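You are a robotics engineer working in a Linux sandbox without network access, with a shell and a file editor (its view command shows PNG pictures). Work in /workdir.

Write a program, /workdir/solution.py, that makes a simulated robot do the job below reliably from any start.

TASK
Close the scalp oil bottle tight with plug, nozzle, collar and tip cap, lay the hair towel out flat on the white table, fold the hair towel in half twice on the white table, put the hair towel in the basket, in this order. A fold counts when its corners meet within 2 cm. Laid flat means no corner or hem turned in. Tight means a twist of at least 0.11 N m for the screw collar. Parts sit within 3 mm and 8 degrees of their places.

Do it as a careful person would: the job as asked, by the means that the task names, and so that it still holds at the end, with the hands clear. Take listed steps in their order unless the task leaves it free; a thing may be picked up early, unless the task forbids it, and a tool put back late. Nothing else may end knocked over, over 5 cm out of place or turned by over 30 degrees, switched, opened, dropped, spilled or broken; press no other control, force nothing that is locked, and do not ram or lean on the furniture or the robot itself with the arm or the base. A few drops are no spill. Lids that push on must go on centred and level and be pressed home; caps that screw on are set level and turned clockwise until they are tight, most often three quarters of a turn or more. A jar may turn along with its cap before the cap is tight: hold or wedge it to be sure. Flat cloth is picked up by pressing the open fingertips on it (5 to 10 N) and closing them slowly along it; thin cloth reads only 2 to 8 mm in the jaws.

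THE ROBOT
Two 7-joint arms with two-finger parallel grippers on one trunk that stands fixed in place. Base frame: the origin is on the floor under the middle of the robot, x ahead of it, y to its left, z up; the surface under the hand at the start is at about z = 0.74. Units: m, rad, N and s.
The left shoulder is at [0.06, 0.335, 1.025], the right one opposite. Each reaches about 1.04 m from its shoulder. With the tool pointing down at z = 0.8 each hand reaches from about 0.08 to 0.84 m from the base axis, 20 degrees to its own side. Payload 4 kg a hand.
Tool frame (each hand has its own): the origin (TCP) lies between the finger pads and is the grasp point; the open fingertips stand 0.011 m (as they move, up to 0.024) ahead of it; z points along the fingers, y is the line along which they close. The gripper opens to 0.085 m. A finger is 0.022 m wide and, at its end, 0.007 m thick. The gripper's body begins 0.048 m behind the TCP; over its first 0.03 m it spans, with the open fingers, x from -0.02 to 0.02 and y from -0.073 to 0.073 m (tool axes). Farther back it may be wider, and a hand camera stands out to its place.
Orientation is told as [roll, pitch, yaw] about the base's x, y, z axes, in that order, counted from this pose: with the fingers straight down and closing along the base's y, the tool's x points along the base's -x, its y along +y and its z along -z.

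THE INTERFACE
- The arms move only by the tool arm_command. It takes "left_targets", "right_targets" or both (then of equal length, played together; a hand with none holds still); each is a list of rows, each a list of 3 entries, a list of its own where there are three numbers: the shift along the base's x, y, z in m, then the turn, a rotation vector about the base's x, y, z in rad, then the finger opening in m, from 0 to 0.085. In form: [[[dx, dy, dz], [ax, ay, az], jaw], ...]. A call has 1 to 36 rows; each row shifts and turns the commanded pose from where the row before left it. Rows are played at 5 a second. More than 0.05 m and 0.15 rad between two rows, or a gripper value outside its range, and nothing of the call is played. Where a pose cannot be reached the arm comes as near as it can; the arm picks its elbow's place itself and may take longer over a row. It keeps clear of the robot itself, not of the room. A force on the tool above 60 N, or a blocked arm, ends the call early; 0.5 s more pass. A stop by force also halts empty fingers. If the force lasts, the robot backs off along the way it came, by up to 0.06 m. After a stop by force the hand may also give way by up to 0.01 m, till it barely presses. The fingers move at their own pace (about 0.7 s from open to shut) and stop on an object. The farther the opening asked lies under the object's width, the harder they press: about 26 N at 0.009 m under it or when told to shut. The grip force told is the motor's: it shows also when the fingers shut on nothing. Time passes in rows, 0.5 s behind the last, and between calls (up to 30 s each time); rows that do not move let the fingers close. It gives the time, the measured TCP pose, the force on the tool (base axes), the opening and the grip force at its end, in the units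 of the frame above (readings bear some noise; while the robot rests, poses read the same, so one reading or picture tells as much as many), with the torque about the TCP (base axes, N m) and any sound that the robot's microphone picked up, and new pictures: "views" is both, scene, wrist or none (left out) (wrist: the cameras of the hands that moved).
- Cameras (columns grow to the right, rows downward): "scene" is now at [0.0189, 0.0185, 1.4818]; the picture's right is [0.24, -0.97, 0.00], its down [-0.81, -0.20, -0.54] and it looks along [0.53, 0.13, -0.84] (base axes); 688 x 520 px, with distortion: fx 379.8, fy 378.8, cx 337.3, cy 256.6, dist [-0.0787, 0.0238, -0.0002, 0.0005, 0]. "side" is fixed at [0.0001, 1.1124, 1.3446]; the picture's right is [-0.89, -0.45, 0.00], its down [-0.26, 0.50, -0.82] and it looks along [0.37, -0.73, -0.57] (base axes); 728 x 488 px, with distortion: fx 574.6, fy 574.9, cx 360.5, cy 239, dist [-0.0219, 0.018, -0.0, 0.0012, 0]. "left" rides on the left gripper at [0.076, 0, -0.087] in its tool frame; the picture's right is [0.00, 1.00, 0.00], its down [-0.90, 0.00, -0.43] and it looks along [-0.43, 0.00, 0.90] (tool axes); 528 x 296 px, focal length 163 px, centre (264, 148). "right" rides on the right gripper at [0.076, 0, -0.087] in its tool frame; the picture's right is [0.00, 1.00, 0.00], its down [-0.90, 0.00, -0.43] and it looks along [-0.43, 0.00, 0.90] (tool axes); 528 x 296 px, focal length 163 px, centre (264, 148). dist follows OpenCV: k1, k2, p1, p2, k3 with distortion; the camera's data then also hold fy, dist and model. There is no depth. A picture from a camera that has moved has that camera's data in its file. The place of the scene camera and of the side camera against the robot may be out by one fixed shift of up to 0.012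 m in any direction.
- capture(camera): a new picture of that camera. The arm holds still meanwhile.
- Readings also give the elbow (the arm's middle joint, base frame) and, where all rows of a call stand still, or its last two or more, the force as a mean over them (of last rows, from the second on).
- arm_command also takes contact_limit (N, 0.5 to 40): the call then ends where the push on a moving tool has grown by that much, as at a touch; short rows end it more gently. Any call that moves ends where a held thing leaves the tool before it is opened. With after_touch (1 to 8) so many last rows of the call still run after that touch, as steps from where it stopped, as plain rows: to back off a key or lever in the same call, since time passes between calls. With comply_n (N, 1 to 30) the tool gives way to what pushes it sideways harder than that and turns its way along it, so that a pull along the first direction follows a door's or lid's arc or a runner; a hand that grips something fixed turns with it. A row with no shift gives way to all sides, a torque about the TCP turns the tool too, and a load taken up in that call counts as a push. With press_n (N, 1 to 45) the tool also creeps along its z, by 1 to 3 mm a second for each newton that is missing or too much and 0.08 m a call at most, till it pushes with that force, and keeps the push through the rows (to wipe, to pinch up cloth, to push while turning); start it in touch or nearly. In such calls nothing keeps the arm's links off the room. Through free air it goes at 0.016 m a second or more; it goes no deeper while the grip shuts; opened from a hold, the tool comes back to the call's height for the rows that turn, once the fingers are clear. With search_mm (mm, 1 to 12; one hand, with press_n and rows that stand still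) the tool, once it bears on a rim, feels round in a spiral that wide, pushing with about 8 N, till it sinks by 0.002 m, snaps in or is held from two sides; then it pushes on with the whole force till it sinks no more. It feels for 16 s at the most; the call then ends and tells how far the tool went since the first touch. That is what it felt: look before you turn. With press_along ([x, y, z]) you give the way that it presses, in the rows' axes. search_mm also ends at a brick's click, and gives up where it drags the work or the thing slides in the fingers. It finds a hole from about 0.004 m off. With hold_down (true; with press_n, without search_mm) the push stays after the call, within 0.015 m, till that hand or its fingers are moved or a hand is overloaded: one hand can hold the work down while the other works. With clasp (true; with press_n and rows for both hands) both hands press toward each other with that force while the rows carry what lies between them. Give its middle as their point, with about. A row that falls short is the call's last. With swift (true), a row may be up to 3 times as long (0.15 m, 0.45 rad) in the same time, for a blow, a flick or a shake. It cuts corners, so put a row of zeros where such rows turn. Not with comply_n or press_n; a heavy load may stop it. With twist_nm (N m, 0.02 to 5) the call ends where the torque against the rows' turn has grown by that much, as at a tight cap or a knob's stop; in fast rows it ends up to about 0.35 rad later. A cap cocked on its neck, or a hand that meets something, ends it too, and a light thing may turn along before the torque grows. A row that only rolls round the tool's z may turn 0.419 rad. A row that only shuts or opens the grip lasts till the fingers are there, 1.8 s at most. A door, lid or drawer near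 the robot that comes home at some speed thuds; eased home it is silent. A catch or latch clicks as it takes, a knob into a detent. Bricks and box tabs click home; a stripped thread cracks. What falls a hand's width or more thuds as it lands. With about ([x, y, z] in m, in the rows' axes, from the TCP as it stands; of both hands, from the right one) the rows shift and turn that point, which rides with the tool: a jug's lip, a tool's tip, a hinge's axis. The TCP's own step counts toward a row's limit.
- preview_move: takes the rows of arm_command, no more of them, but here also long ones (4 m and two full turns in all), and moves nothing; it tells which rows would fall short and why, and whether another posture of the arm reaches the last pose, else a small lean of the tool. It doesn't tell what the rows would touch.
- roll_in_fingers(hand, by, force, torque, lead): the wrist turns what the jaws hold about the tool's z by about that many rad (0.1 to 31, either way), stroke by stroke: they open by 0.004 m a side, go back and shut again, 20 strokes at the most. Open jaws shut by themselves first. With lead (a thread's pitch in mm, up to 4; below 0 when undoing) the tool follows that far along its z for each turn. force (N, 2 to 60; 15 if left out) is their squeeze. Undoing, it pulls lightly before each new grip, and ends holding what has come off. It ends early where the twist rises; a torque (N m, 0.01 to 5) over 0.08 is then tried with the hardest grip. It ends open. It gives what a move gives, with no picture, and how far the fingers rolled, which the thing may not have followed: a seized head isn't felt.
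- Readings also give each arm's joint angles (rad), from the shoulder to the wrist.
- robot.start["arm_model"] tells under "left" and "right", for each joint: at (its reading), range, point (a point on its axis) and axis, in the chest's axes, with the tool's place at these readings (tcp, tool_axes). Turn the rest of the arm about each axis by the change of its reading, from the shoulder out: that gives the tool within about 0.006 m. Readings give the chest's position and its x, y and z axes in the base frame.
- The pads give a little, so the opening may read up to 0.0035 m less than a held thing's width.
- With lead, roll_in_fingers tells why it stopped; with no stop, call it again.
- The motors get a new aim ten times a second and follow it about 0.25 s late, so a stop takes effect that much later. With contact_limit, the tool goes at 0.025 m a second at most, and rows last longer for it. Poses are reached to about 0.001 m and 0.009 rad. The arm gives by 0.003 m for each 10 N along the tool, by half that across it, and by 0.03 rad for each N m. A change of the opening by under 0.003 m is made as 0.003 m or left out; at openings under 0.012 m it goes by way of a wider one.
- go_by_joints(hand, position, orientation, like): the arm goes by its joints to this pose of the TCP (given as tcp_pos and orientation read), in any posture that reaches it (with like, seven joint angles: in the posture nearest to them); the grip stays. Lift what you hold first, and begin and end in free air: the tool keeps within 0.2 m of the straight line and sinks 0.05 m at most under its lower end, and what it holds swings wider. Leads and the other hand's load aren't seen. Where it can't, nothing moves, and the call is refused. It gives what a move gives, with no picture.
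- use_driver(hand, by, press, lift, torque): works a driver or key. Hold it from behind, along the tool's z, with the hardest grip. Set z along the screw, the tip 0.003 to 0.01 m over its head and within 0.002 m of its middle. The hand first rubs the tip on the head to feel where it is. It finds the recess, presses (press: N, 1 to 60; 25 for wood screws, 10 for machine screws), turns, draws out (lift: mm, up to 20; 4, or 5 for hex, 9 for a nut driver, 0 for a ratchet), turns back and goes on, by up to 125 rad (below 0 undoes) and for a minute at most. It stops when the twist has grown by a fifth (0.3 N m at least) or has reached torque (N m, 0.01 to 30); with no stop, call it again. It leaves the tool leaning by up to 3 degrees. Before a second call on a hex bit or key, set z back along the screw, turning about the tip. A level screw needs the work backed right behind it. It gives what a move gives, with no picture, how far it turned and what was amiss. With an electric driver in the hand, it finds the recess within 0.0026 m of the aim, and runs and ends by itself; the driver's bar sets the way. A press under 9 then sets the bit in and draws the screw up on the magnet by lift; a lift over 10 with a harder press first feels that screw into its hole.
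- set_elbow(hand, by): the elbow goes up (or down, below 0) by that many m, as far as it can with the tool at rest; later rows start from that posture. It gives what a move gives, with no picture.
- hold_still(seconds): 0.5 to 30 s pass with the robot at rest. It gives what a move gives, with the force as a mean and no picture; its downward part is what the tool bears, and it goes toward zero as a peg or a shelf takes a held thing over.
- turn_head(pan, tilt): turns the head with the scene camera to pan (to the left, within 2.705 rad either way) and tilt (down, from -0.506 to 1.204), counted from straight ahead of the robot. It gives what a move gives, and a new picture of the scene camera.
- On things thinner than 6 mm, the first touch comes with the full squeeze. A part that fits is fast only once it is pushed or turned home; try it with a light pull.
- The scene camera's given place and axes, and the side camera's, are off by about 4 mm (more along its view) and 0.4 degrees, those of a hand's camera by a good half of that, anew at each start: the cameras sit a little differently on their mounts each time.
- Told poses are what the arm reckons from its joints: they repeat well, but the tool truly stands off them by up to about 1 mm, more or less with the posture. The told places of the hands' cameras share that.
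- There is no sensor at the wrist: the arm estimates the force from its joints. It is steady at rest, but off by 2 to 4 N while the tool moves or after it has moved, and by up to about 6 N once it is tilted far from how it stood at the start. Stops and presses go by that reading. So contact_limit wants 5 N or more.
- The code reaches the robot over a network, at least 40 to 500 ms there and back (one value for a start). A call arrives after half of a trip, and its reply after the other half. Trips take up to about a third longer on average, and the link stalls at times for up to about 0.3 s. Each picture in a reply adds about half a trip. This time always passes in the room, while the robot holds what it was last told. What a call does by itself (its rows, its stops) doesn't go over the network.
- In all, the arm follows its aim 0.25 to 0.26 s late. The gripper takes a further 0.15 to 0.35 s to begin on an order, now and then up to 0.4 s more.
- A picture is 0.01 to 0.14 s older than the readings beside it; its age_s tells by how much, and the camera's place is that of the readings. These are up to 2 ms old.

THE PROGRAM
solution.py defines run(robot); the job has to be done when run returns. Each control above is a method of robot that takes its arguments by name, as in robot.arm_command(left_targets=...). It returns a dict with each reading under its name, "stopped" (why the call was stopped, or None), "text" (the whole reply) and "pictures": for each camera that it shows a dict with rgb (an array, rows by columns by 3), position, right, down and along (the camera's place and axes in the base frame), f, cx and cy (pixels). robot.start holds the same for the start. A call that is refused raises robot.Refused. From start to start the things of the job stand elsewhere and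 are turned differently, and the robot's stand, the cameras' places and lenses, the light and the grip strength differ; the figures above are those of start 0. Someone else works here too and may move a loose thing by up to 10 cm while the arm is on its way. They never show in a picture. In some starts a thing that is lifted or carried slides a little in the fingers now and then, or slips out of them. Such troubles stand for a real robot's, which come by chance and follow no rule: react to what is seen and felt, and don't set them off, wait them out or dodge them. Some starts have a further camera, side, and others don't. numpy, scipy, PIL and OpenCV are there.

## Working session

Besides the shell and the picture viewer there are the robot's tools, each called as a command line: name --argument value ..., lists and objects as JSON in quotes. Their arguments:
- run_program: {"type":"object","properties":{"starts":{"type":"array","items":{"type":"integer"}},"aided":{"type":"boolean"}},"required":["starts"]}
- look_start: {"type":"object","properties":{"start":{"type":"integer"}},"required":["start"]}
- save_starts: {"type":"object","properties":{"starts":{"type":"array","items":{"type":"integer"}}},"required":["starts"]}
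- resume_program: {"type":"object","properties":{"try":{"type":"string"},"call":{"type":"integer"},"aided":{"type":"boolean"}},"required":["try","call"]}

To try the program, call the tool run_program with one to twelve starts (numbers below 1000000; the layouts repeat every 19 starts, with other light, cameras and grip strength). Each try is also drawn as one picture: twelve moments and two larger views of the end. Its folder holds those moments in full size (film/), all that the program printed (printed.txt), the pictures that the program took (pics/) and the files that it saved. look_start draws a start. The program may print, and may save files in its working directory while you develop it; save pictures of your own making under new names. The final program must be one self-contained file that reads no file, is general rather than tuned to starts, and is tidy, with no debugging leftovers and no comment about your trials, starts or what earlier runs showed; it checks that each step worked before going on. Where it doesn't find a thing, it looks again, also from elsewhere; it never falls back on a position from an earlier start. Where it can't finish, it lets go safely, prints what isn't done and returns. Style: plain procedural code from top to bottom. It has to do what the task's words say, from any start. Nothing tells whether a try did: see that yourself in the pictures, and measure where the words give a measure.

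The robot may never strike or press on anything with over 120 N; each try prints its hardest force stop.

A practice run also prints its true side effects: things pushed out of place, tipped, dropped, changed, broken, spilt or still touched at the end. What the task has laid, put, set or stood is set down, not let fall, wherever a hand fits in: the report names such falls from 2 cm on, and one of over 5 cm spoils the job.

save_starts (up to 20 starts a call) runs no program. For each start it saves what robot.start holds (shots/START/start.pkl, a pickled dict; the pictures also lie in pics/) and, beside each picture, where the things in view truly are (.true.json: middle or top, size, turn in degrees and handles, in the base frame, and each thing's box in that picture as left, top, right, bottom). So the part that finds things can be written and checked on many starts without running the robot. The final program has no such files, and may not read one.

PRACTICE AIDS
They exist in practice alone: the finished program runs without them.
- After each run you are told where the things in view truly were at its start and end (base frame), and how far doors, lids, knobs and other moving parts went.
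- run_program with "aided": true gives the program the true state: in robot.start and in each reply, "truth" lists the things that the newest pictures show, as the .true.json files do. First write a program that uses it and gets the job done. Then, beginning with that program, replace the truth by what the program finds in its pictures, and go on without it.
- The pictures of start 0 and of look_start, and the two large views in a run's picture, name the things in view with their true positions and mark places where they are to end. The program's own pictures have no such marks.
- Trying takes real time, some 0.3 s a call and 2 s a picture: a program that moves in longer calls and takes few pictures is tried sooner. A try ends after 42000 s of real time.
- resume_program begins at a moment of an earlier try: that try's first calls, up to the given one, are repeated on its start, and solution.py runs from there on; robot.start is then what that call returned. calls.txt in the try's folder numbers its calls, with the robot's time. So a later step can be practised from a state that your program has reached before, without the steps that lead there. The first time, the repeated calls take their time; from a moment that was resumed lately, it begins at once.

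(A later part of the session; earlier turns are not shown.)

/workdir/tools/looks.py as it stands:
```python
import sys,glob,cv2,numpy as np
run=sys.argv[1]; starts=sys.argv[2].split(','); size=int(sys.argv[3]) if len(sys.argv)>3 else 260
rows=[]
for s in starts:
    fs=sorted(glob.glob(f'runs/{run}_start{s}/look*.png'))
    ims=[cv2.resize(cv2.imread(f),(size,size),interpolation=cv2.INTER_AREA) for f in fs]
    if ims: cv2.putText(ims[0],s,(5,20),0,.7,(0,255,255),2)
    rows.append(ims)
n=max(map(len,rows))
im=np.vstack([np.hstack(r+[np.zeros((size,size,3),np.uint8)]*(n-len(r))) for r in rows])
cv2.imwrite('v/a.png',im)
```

```bash
cd /workdir && python3 tools/looks.py 028 0,1,2,3,4,5 220 && cp v/a.png v/b.png && python3 tools/looks.py 028 6,7,10,14,15,17 220 && for s in 0 1 2 3 4 5 6 7 10 14 15 17; do echo -n "$s: "; grep -h "ACTION\|MISSED\|RECOVER\|^taut\|FLAT" runs/028_start$s/log.txt | sed 's/ACTION //; s/^\(taut [0-9.]* [0-9.]*\).*/\1/' | tr '\n' '|'; echo; done
```

```text
0: tip|diagonal|taut 0.441 0.509|drag 0.095 [1.69, 0.52]|taut 0.207 0.22|hemfar 0.035 [1.69, 2.12]|taut 0.237 0.243|hem 0.007 [1.67, 1.63]|hemfar 0.013 [1.61, 1.6]|hem 0.012 [1.65, 1.62]|
1: tip|diagonal|taut 0.436 0.504|drag 0.083 [1.67, 0.71]|taut 0.192 0.213|hemfar 0.04 [1.72, 2.12]|taut 0.229 0.234|hem 0.011 [1.66, 1.67]|hemfar 0.009 [1.58, 1.71]|hem 0.014 [1.69, 1.67]|
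2: tip|diagonal|taut 0.425 0.475|tip|diagonal|taut 0.444 0.512|drag 0.089 [1.74, 0.82]|taut 0.189 0.195|tip|diagonal|taut 0.444 0.511|
3: tip|diagonal|taut 0.43 0.497|drag 0.073 [1.71, 0.83]|taut 0.201 0.231|hemfar 0.037 [1.75, 2.12]|taut 0.232 0.24|hem 0.009 [1.67, 1.71]|hem 0.008 [1.59, 1.65]|hemfar 0.012 [1.66, 1.67]|
4: tip|diagonal|taut 0.416 0.486|drag 0.089 [1.69, 0.76]|taut 0.191 0.203|drag 0.062 [1.65, 0.87]|taut 0.198 0.206|drag 0.067 [1.74, 0.77]|taut 0.199 0.203|hemfar 0.016 [1.71, 1.71]|hem 0.018 [1.75, 1.71]|
5: tip|diagonal|taut 0.4 0.469|hemfar 0.086 [1.77, 1.22]|MISSED|hemfar 0.074 [1.72, 1.22]|MISSED|hemfar 0.076 [1.71, 1.24]|MISSED|hemfar 0.074 [1.73, 1.23]|MISSED|hemfar 0.069 [1.7, 1.2]|MISSED|
6: tip|diagonal|taut 0.432 0.501|drag 0.077 [1.7, 0.69]|taut 0.204 0.22|hemfar 0.043 [1.72, 2.21]|taut 0.235 0.246|hem 0.007 [1.69, 1.68]|hemfar 0.008 [1.61, 1.65]|hem 0.009 [1.65, 1.74]|
7: tip|diagonal|taut 0.434 0.501|drag 0.087 [1.7, 0.71]|taut 0.195 0.207|drag 0.067 [1.74, 0.8]|taut 0.198 0.213|drag 0.048 [1.67, 1.17]|taut 0.199 0.206|drag 0.068 [1.73, 1.02]|taut 0.191 0.201|drag 0.048 [1.67, 1.14]|taut 0.203 0.211|
10: tip|diagonal|taut 0.417 0.472|tip|diagonal|taut 0.434 0.502|drag 0.099 [1.7, 1.13]|taut 0.175 0.189|tip|diagonal|taut 0.448 0.504|
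14: tip|diagonal|taut 0.442 0.507|drag 0.071 [1.74, 0.87]|taut 0.194 0.197|drag 0.067 [1.57, 1.19]|taut 0.202 0.213|drag 0.049 [1.96, 2.18]|MISSED|hemfar 0.044 [1.71, 2.15]|taut 0.233 0.237|hem 0.017 [1.69, 1.7]|
15: tip|diagonal|taut 0.42 0.48|tip|diagonal|taut 0.425 0.475|tip|diagonal|taut 0.444 0.508|drag 0.092 [1.73, 0.52]|taut 0.196 0.209|
17: tip|diagonal|taut 0.429 0.495|drag 0.076 [1.71, 0.79]|taut 0.197 0.2|tip|MISSED|tip|diagonal|taut 0.42 0.438|drag 0.071 [1.76, 1.14]|taut 0.196 0.209|
```

View /workdir/v/b.png

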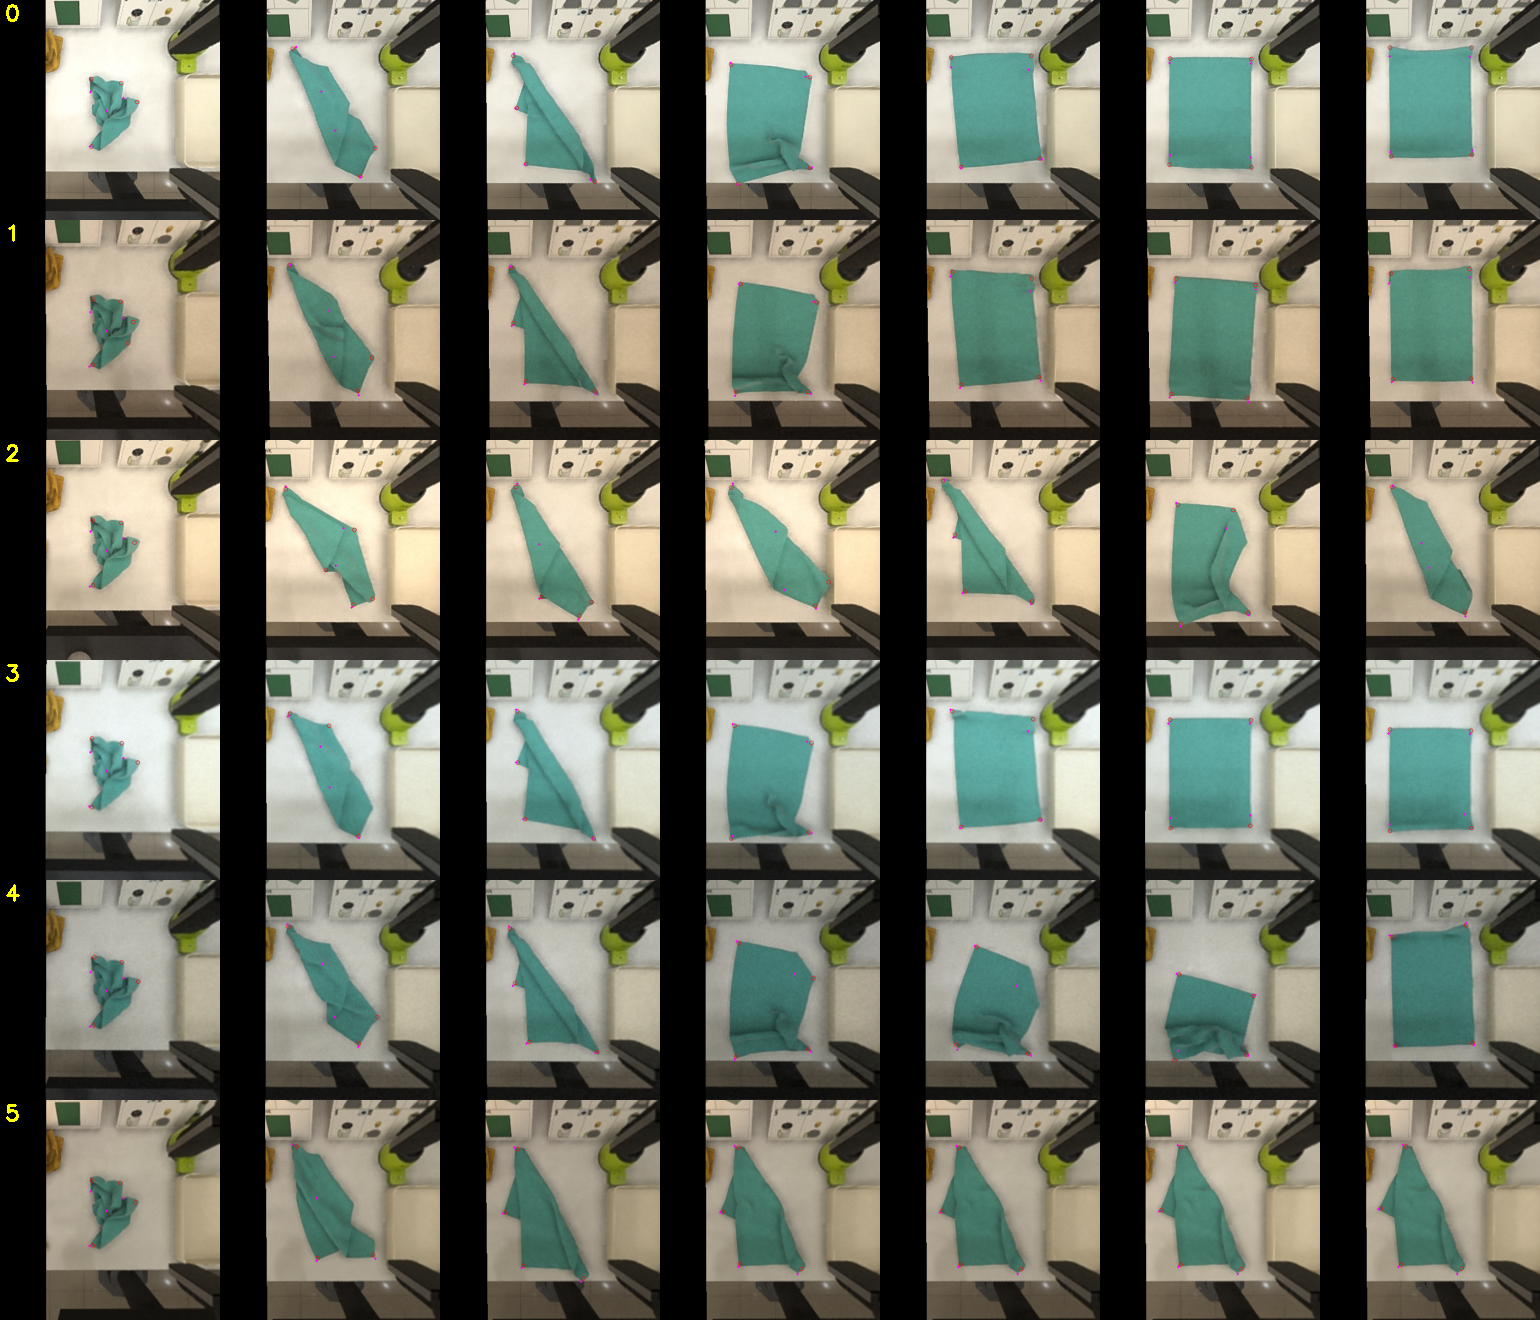

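View /workdir/v/a.png

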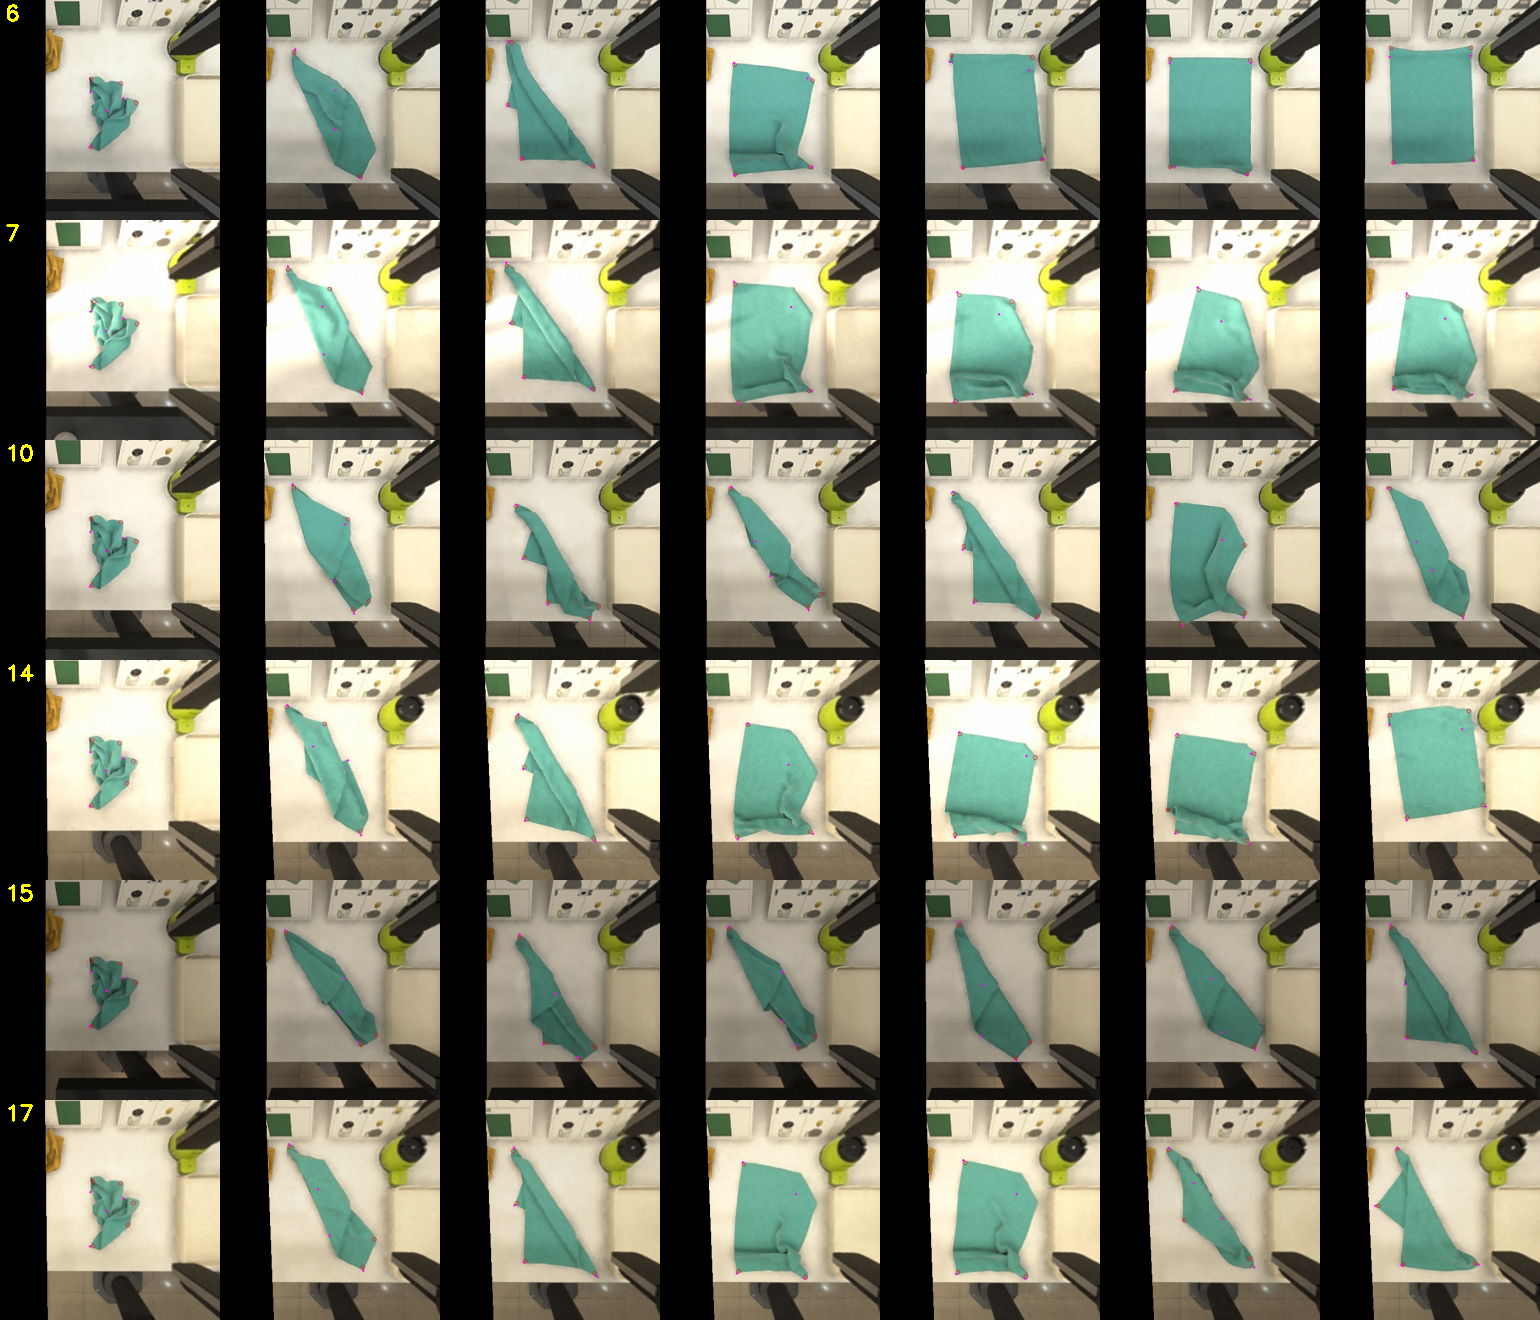

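```bash
cd /workdir && for s in 0 7 14 2; do echo "== $s"; grep -A14 "ACTION drag\|ACTION hem" runs/028_start$s/log.txt | grep "ACTION\|hang\|look\|^pinched" | cut -c1-150 | head -14; done; ls runs/028_start7/pics | tr '\n' ' '; cat tools/mont.py
```

```text
== 0
ACTION drag 0.095 [1.69, 0.52]
pinched t 90.7 r 916 l [0.406, 0.184, 0.768, -1.826, -0.002, -0.007] F [0.0, 1.3, 9.1] w 0.0048 26.1
pinched t 90.7 r 916 r [0.349, -0.014, 0.764, -2.726, -0.002, -0.003] F [2.6, -2.0, 6.8] w 0.0064 17.1
   hang 99.0 [[755, 12, 1177], [789, 260, 1137], [836, 236, 766], [765, 25, 862]] 0.12
taut 0.207 0.22 [1.1, -3.8, 1.6] [0.5, 2.5, 0.0] stopped in row 6 (left hand): the force on the tool changed by as much as was asked; the commanded po
   look 4 118.3 [[362, -19, 753], [300, 250, 745], [742, 276, 743], [693, 3, 743]] 0.84
ACTION hemfar 0.035 [1.69, 2.12]
pinched t 129.2 r 1278 l [0.698, 0.254, 0.769, -1.742, -0.007, -0.015] F [1.2, 1.4, 8.4] w 0.0075 16.4
pinched t 129.2 r 1278 r [0.658, 0.022, 0.767, -1.735, 0.006, -0.006] F [1.2, -1.5, 7.6] w 0.0044 26.2
   hang 137.2 [[289, -39, 783], [294, 247, 763], [332, 280, 1144], [346, -13, 1145]] 0.1
taut 0.237 0.243 [-0.8, -1.6, -1.3] [0.6, 2.9, -0.8] stopped in row 4 (left hand): the force on the tool changed by as much as was asked; the commande
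   look 5 156.2 [[392, -55, 743], [361, 240, 745], [727, 274, 743], [718, -9, 744]] 0.89
ACTION hem 0.007 [1.67, 1.63]
pinched t 170.9 r 1788 l [0.405, 0.215, 0.768, -1.466, -0.005, -0.003] F [-0.5, 0.1, 8.0] w 0.0068 6.4
== 7
ACTION drag 0.087 [1.7, 0.71]
pinched t 95.9 r 986 l [0.383, 0.191, 0.768, -1.747, -0.002, 0.0] F [-0.1, -0.7, 8.3] w 0.0064 8.3
pinched t 95.9 r 986 r [0.338, 0.003, 0.764, -2.429, 0.003, -0.004] F [-1.7, 1.9, 9.4] w 0.0068 27.0
   hang 104.2 [[701, 12, 1168], [731, 255, 1138], [771, 216, 759], [716, 76, 869]] 0.11
taut 0.195 0.207 [0.3, -2.4, -1.0] [-0.7, 6.8, -3.2] stopped in row 5 (left hand): the force on the tool changed by as much as was asked; the commande
   look 4 122.4 [[300, -19, 755], [251, 249, 743], [697, 264, 743], [604, 57, 743]] 0.84
ACTION drag 0.067 [1.74, 0.8]
pinched t 131.0 r 1335 l [0.299, 0.227, 0.768, -1.401, 0.018, 0.039] F [0.6, 1.3, 8.4] w 0.0056 27.5
pinched t 131.0 r 1335 r [0.318, 0.031, 0.768, -1.967, 0.014, -0.009] F [0.1, 2.0, 8.1] w 0.008 43.7
   hang 139.0 [[711, -5, 1145], [737, 259, 1139], [752, 218, 796], [723, 87, 859]] 0.1
taut 0.198 0.213 [0.0, -2.2, -0.5] [0.2, 6.1, -2.8] stopped in row 6 (right hand): the force on the tool changed by as much as was asked; the commande
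   look 5 157.8 [[289, -22, 748], [258, 264, 745], [658, 251, 743], [579, 100, 743]] 0.75
ACTION drag 0.048 [1.67, 1.17]
pinched t 171.9 r 1848 l [0.302, 0.235, 0.768, -1.476, 0.019, 0.051] F [1.4, -1.3, 7.7] w 0.0064 8.0
== 14
ACTION drag 0.071 [1.74, 0.87]
pinched t 102.0 r 1010 l [0.521, 0.231, 0.768, -1.855, -0.005, -0.001] F [-3.8, -1.6, 8.7] w 0.0044 40.2
pinched t 102.0 r 1010 r [0.454, 0.052, 0.767, -2.449, 0.003, -0.007] F [-0.3, 0.3, 8.4] w 0.0085 27.1
   hang 110.6 [[855, 55, 1148], [906, 305, 1140], [927, 228, 799], [853, 109, 927]] 0.12
taut 0.194 0.197 [-0.2, -1.1, 0.0] [1.8, -0.4, 3.6] stopped in row 5 (right hand): the force on the tool changed by as much as was asked; the commande
   look 4 129.7 [[438, 27, 746], [418, 300, 743], [841, 264, 743], [690, 116, 743]] 0.75
ACTION drag 0.067 [1.57, 1.19]
pinched t 140.5 r 1448 l [0.467, 0.276, 0.768, -1.501, 0.003, -0.004] F [-0.2, -3.5, 7.6] w 0.0071 34.8
pinched t 140.5 r 1448 r [0.464, 0.076, 0.768, -1.974, 0.003, -0.003] F [-0.2, -0.5, 8.8] w 0.0071 30.0
   hang 148.6 [[871, 61, 1134], [906, 300, 1136], [946, 278, 814], [823, 86, 891]] 0.13
taut 0.202 0.213 [-1.1, -1.4, 1.0] [1.4, -1.2, 3.6] stopped in row 6 (left hand): the force on the tool changed by as much as was asked; the commanded
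   look 5 167.0 [[400, 53, 742], [427, 310, 745], [808, 294, 743], [723, 49, 743]] 0.77
ACTION drag 0.049 [1.96, 2.18]
pinched t 178.6 r 1889 l [0.48, 0.122, 0.774, -3.403, 0.007, 0.001] F [-0.9, 3.0, 10.9] w 0.0099 38.9
== 2
ACTION drag 0.089 [1.74, 0.82]
pinched t 174.2 r 1657 l [0.404, 0.24, 0.768, -1.724, -0.0, -0.002] F [-3.2, -5.4, 8.0] w 0.0065 10.8
pinched t 174.2 r 1657 r [0.365, 0.06, 0.767, -2.414, 0.014, -0.009] F [1.5, 5.1, 8.5] w 0.0073 28.3
   hang 182.5 [[703, 64, 1148], [733, 307, 1139], [777, 276, 765], [723, 151, 875]] 0.12
taut 0.189 0.195 [-1.8, -4.2, -1.3] [2.7, 6.1, 0.4] stopped in row 5 (right hand): the force on the tool changed by as much as was asked; the commande
   look 6 201.5 [[284, 44, 754], [244, 290, 744], [693, 306, 743], [600, 124, 751]] 0.74
ACTION tip
pinched t 214.5 r 2066 l [0.656, 0.274, 0.768, -2.445, -0.004, -0.006] F [0.0, -0.7, 8.3] w 0.0065 9.1
000_left.json 000_left.png 000_right.json 000_right.png 000_scene.json 000_scene.png 000_side.json 000_side.png 001_left.json 001_left.png 001_right.json 001_right.png 011_scene.json 011_scene.png 018_left.json 018_left.png 018_right.json 018_right.png 027_scene.json 027_scene.png 033_left.json 033_left.png 033_right.json 033_right.png 042_scene.json 042_scene.png 049_left.json 049_left.png 049_right.json 049_right.png 057_scene.json 057_scene.png 064_left.json 064_left.png 064_right.json 064_right.png 072_scene.json 072_scene.png 079_left.json 079_left.png 079_right.json 079_right.png 087_scene.json 087_scene.png 094_left.json 094_left.png 094_right.json 094_right.png 101_scene.json 101_scene.png import cv2,sys,numpy as np,argparse
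a=argparse.ArgumentParser(); a.add_argument('files',nargs='+'); a.add_argument('-c',type=int,default=3); a.add_argument('-s',type=float,default=1); a.add_argument('-x',default=None); a.add_argument('-o',default='v/a.png')
a=a.parse_args()
ims=[]
for f in a.files:
    im=cv2.imread(f)
    if a.x:
        l,t,r,b=map(int,a.x.split(',')); im=im[t:b,l:r]
    im=cv2.resize(im,None,fx=a.s,fy=a.s,interpolation=cv2.INTER_CUBIC if a.s>1 else cv2.INTER_AREA)
    p=f.split('/'); cv2.putText(im,(p[1] if len(p)>2 else '')+' '+p[-1][:-4],(3,12),0,0.42,(0,0,255),1)
    ims.append(im)
H=max(i.shape[0] for i in ims); W=max(i.shape[1] for i in ims)
ims=[cv2.copyMakeBorder(i,0,H-i.shape[0],0,W-i.shape[1],0) for i in ims]
c=min(a.c,len(ims))
while len(ims)%c: ims.append(ims[0]*0)
cv2.imwrite(a.o,np.vstack([np.hstack(ims[j:j+c]) for j in range(0,len(ims),c)]))
```

```bash
cd /workdir && for s in 0 7 14 2; do ls runs/028_start$s/pics/*_scene.png | tr '\n' ' ' | sed 's/runs.028_start[0-9]*.pics.//g'; echo; done; python3 tools/mont.py $(ls runs/028_start0/pics/*_scene.png | sed -n '3,6p') $(ls runs/028_start7/pics/*_scene.png | sed -n '4,5p') $(ls runs/028_start14/pics/*_scene.png | sed -n '4,4p') $(ls runs/028_start2/pics/*_scene.png | sed -n '6,6p') -c 4 -s 1.2 -x 130,0,500,380
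```

```text
000_scene.png 011_scene.png 027_scene.png 042_scene.png 058_scene.png 073_scene.png 087_scene.png 100_scene.png 
000_scene.png 011_scene.png 027_scene.png 042_scene.png 057_scene.png 072_scene.png 087_scene.png 101_scene.png 
000_scene.png 011_scene.png 028_scene.png 043_scene.png 058_scene.png 082_scene.png 097_scene.png 
000_scene.png 011_scene.png 027_scene.png 043_scene.png 058_scene.png 072_scene.png 087_scene.png 100_scene.png 
```

View /workdir/v/a.png

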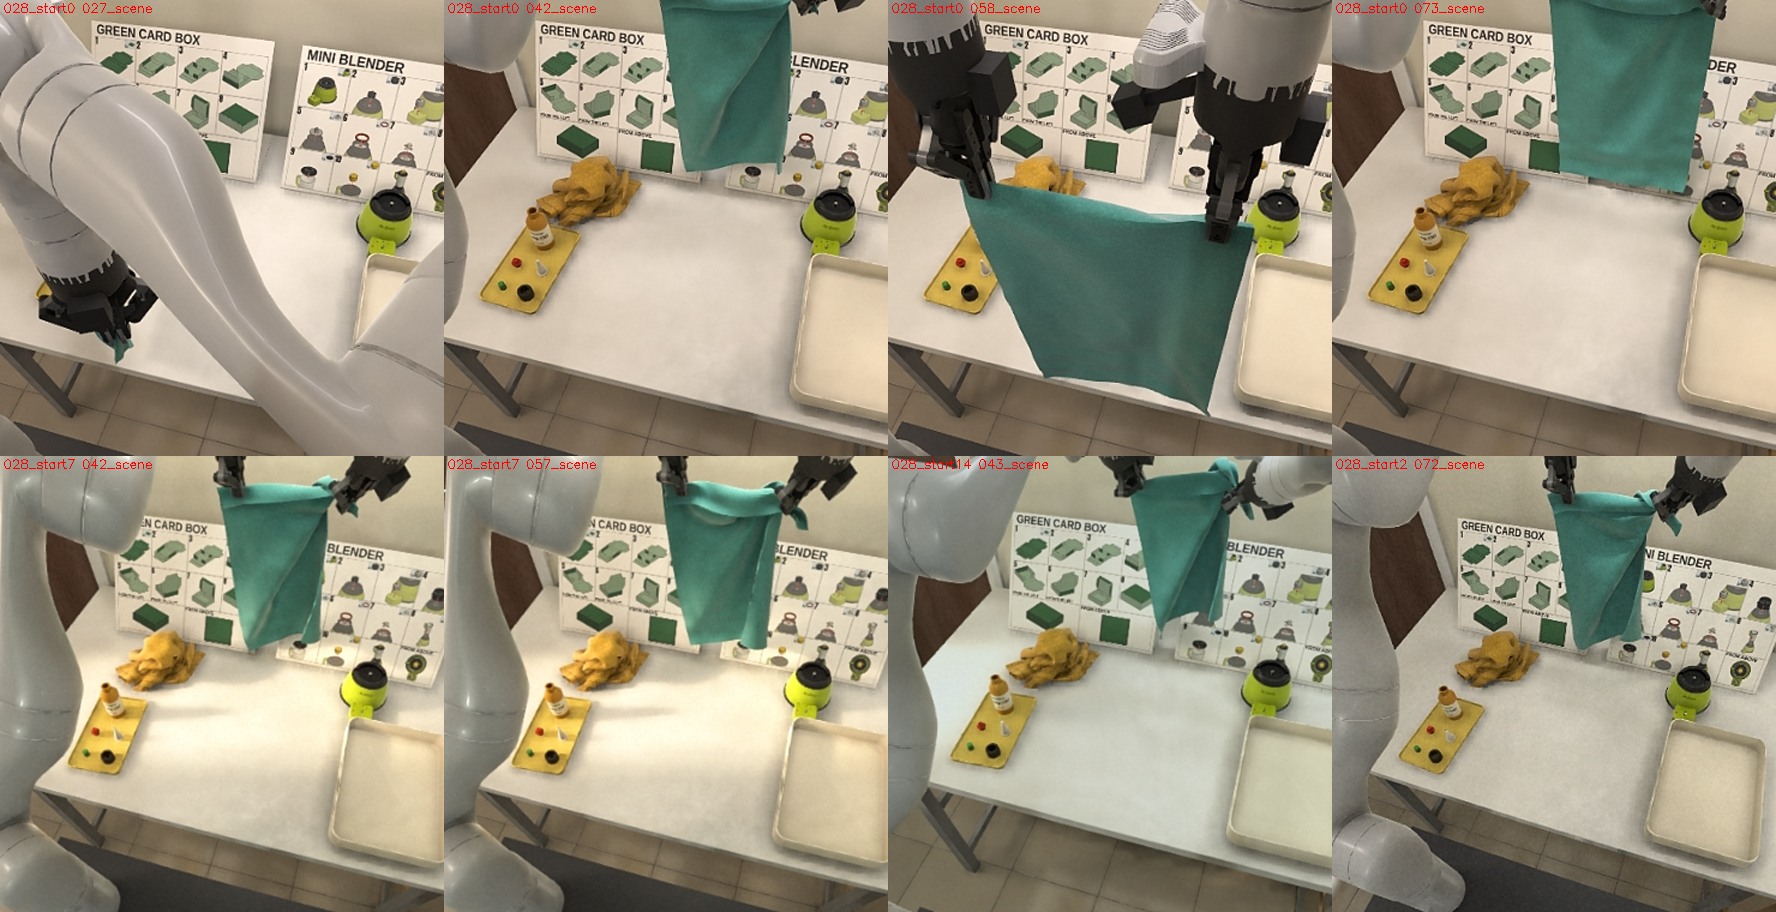

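```bash
cd /workdir && for s in 0 1 2 5 10 15 17; do echo "== $s"; grep -A9 "ACTION tip" runs/028_start$s/log.txt | grep "hang\|look" | cut -c1-110 | head -4; done; grep -A9 "ACTION diag" runs/028_start0/log.txt | cut -c1-200 | head -9; sed -n 1,40p dev/e7lib.py | cut -c1-200; sed -n 1,48p dev/e6.py | cut -c1-220
```

```text
== 0
   hang 25.1 [[276, -51, 804], [298, -26, 884], [359, -7, 1237], [345, -1, 1114]] 0.1
   look 2 47.7 [[325, 22, 743], [496, 115, 748], [801, 256, 746], [639, 164, 743]] 0.45
== 1
   hang 37.4 [[281, -123, 811], [317, -123, 888], [372, -115, 1269], [372, -122, 1126]] 0.1
   look 2 61.7 [[335, -71, 743], [474, 20, 743], [809, 175, 747], [643, 37, 744]] 0.44
== 2
   hang 25.5 [[243, 21, 803], [275, 64, 896], [311, 16, 1287], [291, 24, 1100]] 0.09
   look 2 47.9 [[313, 104, 743], [463, 163, 743], [752, 344, 743], [600, 133, 750]] 0.42
   hang 105.4 [[232, -17, 809], [217, 35, 907], [324, 19, 1274], [272, 5, 1114]] 0.09
   look 4 123.1 [[308, 15, 743], [376, 129, 743], [762, 318, 743], [589, 162, 743]] 0.48
== 5
   hang 26.4 [[373, 22, 802], [287, 143, 910], [425, 78, 1273], [383, 86, 1102]] 0.11
   look 2 48.7 [[445, 69, 743], [436, 282, 745], [860, 371, 750], [665, 281, 749]] 0.53
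== 10
   hang 25.5 [[284, 29, 757], [327, 54, 836], [351, 45, 1289], [336, 65, 1065]] 0.1
   look 2 47.6 [[340, 96, 743], [458, 165, 744], [808, 320, 753], [665, 128, 743]] 0.44
   hang 98.6 [[265, -17, 809], [246, 55, 909], [373, 30, 1259], [312, 43, 1112]] 0.09
   look 4 116.3 [[352, 43, 743], [476, 183, 745], [800, 324, 743], [603, 234, 743]] 0.36
== 15
   hang 25.3 [[281, 20, 793], [307, 86, 891], [362, 85, 1268], [357, 28, 1089]] 0.11
   look 2 47.3 [[382, 131, 743], [490, 201, 743], [789, 395, 745], [612, 182, 762]] 0.37
   hang 100.1 [[271, 25, 809], [281, 101, 914], [373, 77, 1261], [339, 38, 1111]] 0.1
   look 4 119.1 [[371, 139, 743], [459, 189, 743], [803, 379, 751], [637, 186, 760]] 0.38
== 17
   hang 28.5 [[367, -2, 807], [376, 25, 885], [476, 32, 1252], [439, 44, 1121]] 0.1
   look 2 50.3 [[451, 62, 743], [578, 184, 743], [910, 332, 743], [746, 227, 743]] 0.41
   look 5 146.6 [[421, 57, 752], [437, 305, 746], [852, 280, 743], [729, 85, 743]] 0.75
   hang 171.7 [[464, 26, 1280], [432, 37, 1074], [338, -12, 799], [417, -28, 924]] 0.09
ACTION diagonal
pinched t 57.6 r 451 l [0.757, 0.25, 0.765, -2.758, -0.001, -0.01] F [0.8, 0.4, 7.9] w 0.0075 16.1
pinched t 57.6 r 451 r [0.369, 0.04, 0.767, -2.759, 0.004, -0.004] F [1.8, -1.3, 7.7] w 0.0052 19.2
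carry [([0.752, 0.253, 0.813, -2.766, 0.002, 0.008], 0.0075, [0.1, 1.2, 0.0, 0.6, -0.0, 1.4, -0.5]), ([0.367, 0.036, 0.816, -2.76, 0.0, 0.0], 0.0052, [1.2, 0.7, 0.5, 1.7, -0.4, 0.8, -0.1])]
carry [([0.601, 0.482, 1.03, -2.663, -0.007, -0.001], 0.0075, [-0.3, 0.6, 0.1, 1.0, -0.0, 1.5, -0.2]), ([0.239, 0.231, 1.03, -2.669, -0.004, 0.0], 0.0052, [1.5, 0.7, 0.5, 0.9, -0.3, 1.6, -0.6])]
   hang 64.7 [[199, 212, 1028], [314, 318, 793], [639, 493, 1018], [523, 421, 865]] 0.23
taut 0.441 0.509 [-3.5, -1.2, 0.0] [5.7, 3.0, 0.9]
carry [([0.775, 0.274, 0.775, -2.656, 0.004, -0.031], 0.0075, [0.1, 1.3, 0.1, 0.5, -0.1, 1.3, -0.5]), ([0.365, -0.009, 0.775, -2.662, 0.0, 0.0], 0.0052, [1.1, 0.7, 0.4, 1.9, -0.4, 0.6, 0.1])]
   look 3 80.7 [[319, -14, 773], [372, 224, 745], [776, 265, 743], [576, 258, 744]] 0.45

def tip_pose(tips, yaw, lean, way):
    """fingertips at tips, the wrist leaning toward way"""
    p = np.array([*tips, yaw, -lean * way[1], lean * way[0]])
    p[:3] -= 0.024 * tool_axes(p)[:, 2]
    return p


def carry2(robot, spots, way, half, yaws, **options):
    """spots: (middle xy, z of the tips, lean)"""
    side = unit(tcp("left")[:2] - tcp("right")[:2])
    across = np.array([-way[1], way[0]]); across = across * np.sign(across @ side)
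    paths = {h: [tip_pose((*(m + s * half * across), z), yaws[h], lean, way) for m, z, lean in spots] for h, s in (("left", 1), ("right", -1))}
    r = travel(robot, paths, **options)
    print(brief(r), now["left_force"], now["right_force"])
    return r


def lay2(robot, end, way, half, yaws, leg, lean, last=0.78, floor=0.74, low=0.025):
    z = floor + leg - 0.02
    L = leg
    pts = [(-L - 0.07, z + 0.025, lean), (-L - 0.01, z, lean), (-L + 0.04, z - 0.025, lean), (-0.06, floor + low + 0.045, last), (-0.02, floor + low + 0.01, last), (0, floor + low, last)]
    carry2(robot, [(end + pts[0][0] * way, z + 0.04, lean)] * 3, way, half, yaws, step=0.02); corners("hang")
    note(robot.capture(camera="side"))
    carry2(robot, [(end + s * way, z, l) for s, z, l in pts], way, half, yaws, step=0.012); corners("laid")
    note(robot.capture(camera="side"))
    play(robot, {h: still(0.04) for h in HANDS})
    carry2(robot, [(end + 0.05 * way, floor + low + 0.035, last), (end + 0.06 * way, floor + 0.16, 0.3)], way, half, yaws, step=0.02, views="both")
    note(robot.capture(camera="side"))
    c = corners("up")
    print("p", ((c[:, :2] - c[:, :2].mean(0)) * 1000).round().tolist(), "spread", spread(c), truth("hair towel")["corners"], truth("hair towel")["top_z"])
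    return c

def lay(robot, end, way, a, half, leg, floor=0.74, low=0.035):
    z = floor + leg + 0.01
    L = leg + 0.015
    pts = [(-L - 0.07, z + 0.02), (-L - 0.01, z - 0.005), (-L + 0.04, z - 0.025), (-0.075, floor + low + 0.055), (-0.025, floor + low + 0.01), (0, floor + low)]
    carry(robot, [(*(end + pts[0][0] * way), z + 0.03, a, half)] * 3, step=0.025); corners("hang")
    carry(robot, [(*(end + s * way), z, a, half) for s, z in pts], step=0.015); corners("laid")
    play(robot, {h: still(0.045) for h in HANDS})
    lift(robot, 0.12)
    return corners("up")


def run(robot):
    begin(robot)
    c = corners("flat")
    far, near = (c[0] + c[3])[:2] / 2, (c[1] + c[2])[:2] / 2
    u = unit(far - near)
    off = np.array([0, -0.0065])
    a = heading(u)
    travel(robot, {"left": [pose_at("left", (0.6, 0.3, 0.95), -np.pi)], "right": [pose_at("right", (0.38, -0.05, 0.92), -np.pi)]})
    pinch_at(robot, {"left": pose_at("left", (*(far - 0.025 * u + off), 0.771), a - np.pi), "right": pose_at("right", (*(near + 0.025 * u + off), 0.771), a - np.pi)}, 0.058, 8)
    m = (tcp("left") + tcp("right"))[:2] / 2
    half = np.linalg.norm(tcp("left") - tcp("right")) / 2 + 0.004
    carry(robot, [(*m, 1.0, a, half)], step=0.025)
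    c = lay(robot, np.array([0.50, 0.21]), np.array([0, 1.0]), 0, half, 0.225)
    print("fold1", (c[0] - c[3]).round(3), (c[1] - c[2]).round(3))
    travel(robot, {"left": [pose_at("left", (0.55, 0.3, 0.95), -4.2)], "right": [pose_at("right", (0.40, 0.0, 0.92), -np.pi)]})
    travel(robot, {"left": [pose_at("left", (0.42, 0.25, 0.95), -np.pi)], "right": [pose_at("right", (0.42, -0.05, 0.95), -np.pi)]}, views="both")
    fold2(robot, c)


def fold2(robot, c, inset=0.008, short=0.025):
    near, far = (c[1] + c[2])[:2] / 2, (c[0] + c[3])[:2] / 2
    u = unit(far - near); v = np.array([-u[1], u[0]])
    a = heading(v)
    pinch_at(robot, {"left": pose_at("left", (*(near + 0.185 * v + inset * u), 0.775), a - 1.5 * np.pi), "right": pose_at("right", (*(near + 0.040 * v + inset * u), 0.775), a - 1.5 * np.pi)}, 0.065, 10)
    m = (tcp("left") + tcp("right"))[:2] / 2
    half = np.linalg.norm((tcp("left") - tcp("right"))[:2]) / 2 - 0.003
    D = np.linalg.norm(far - near) - inset - short
    carry(robot, [(*(m + s * D * u), z, a, half) for s, z in ((0.12, 0.82), (0.35, 0.885), (0.55, 0.89))], step=0.02, views="scene"); corners("top")
    note(robot.capture(camera="side"))
    carry(robot, [(*(m + s * D * u), z, a, half) for s, z in ((0.8, 0.85), (1, 0.805))], step=0.015, views="both"); corners("over")
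    note(robot.capture(camera="side"))
    play(robot, {h: still(0.05) for h in HANDS}); corners("open")
    lift(robot, 0.12, views="both")
    c = corners("up")
    print("fold2", spread(c))
    note(robot.capture(camera="side"))
```

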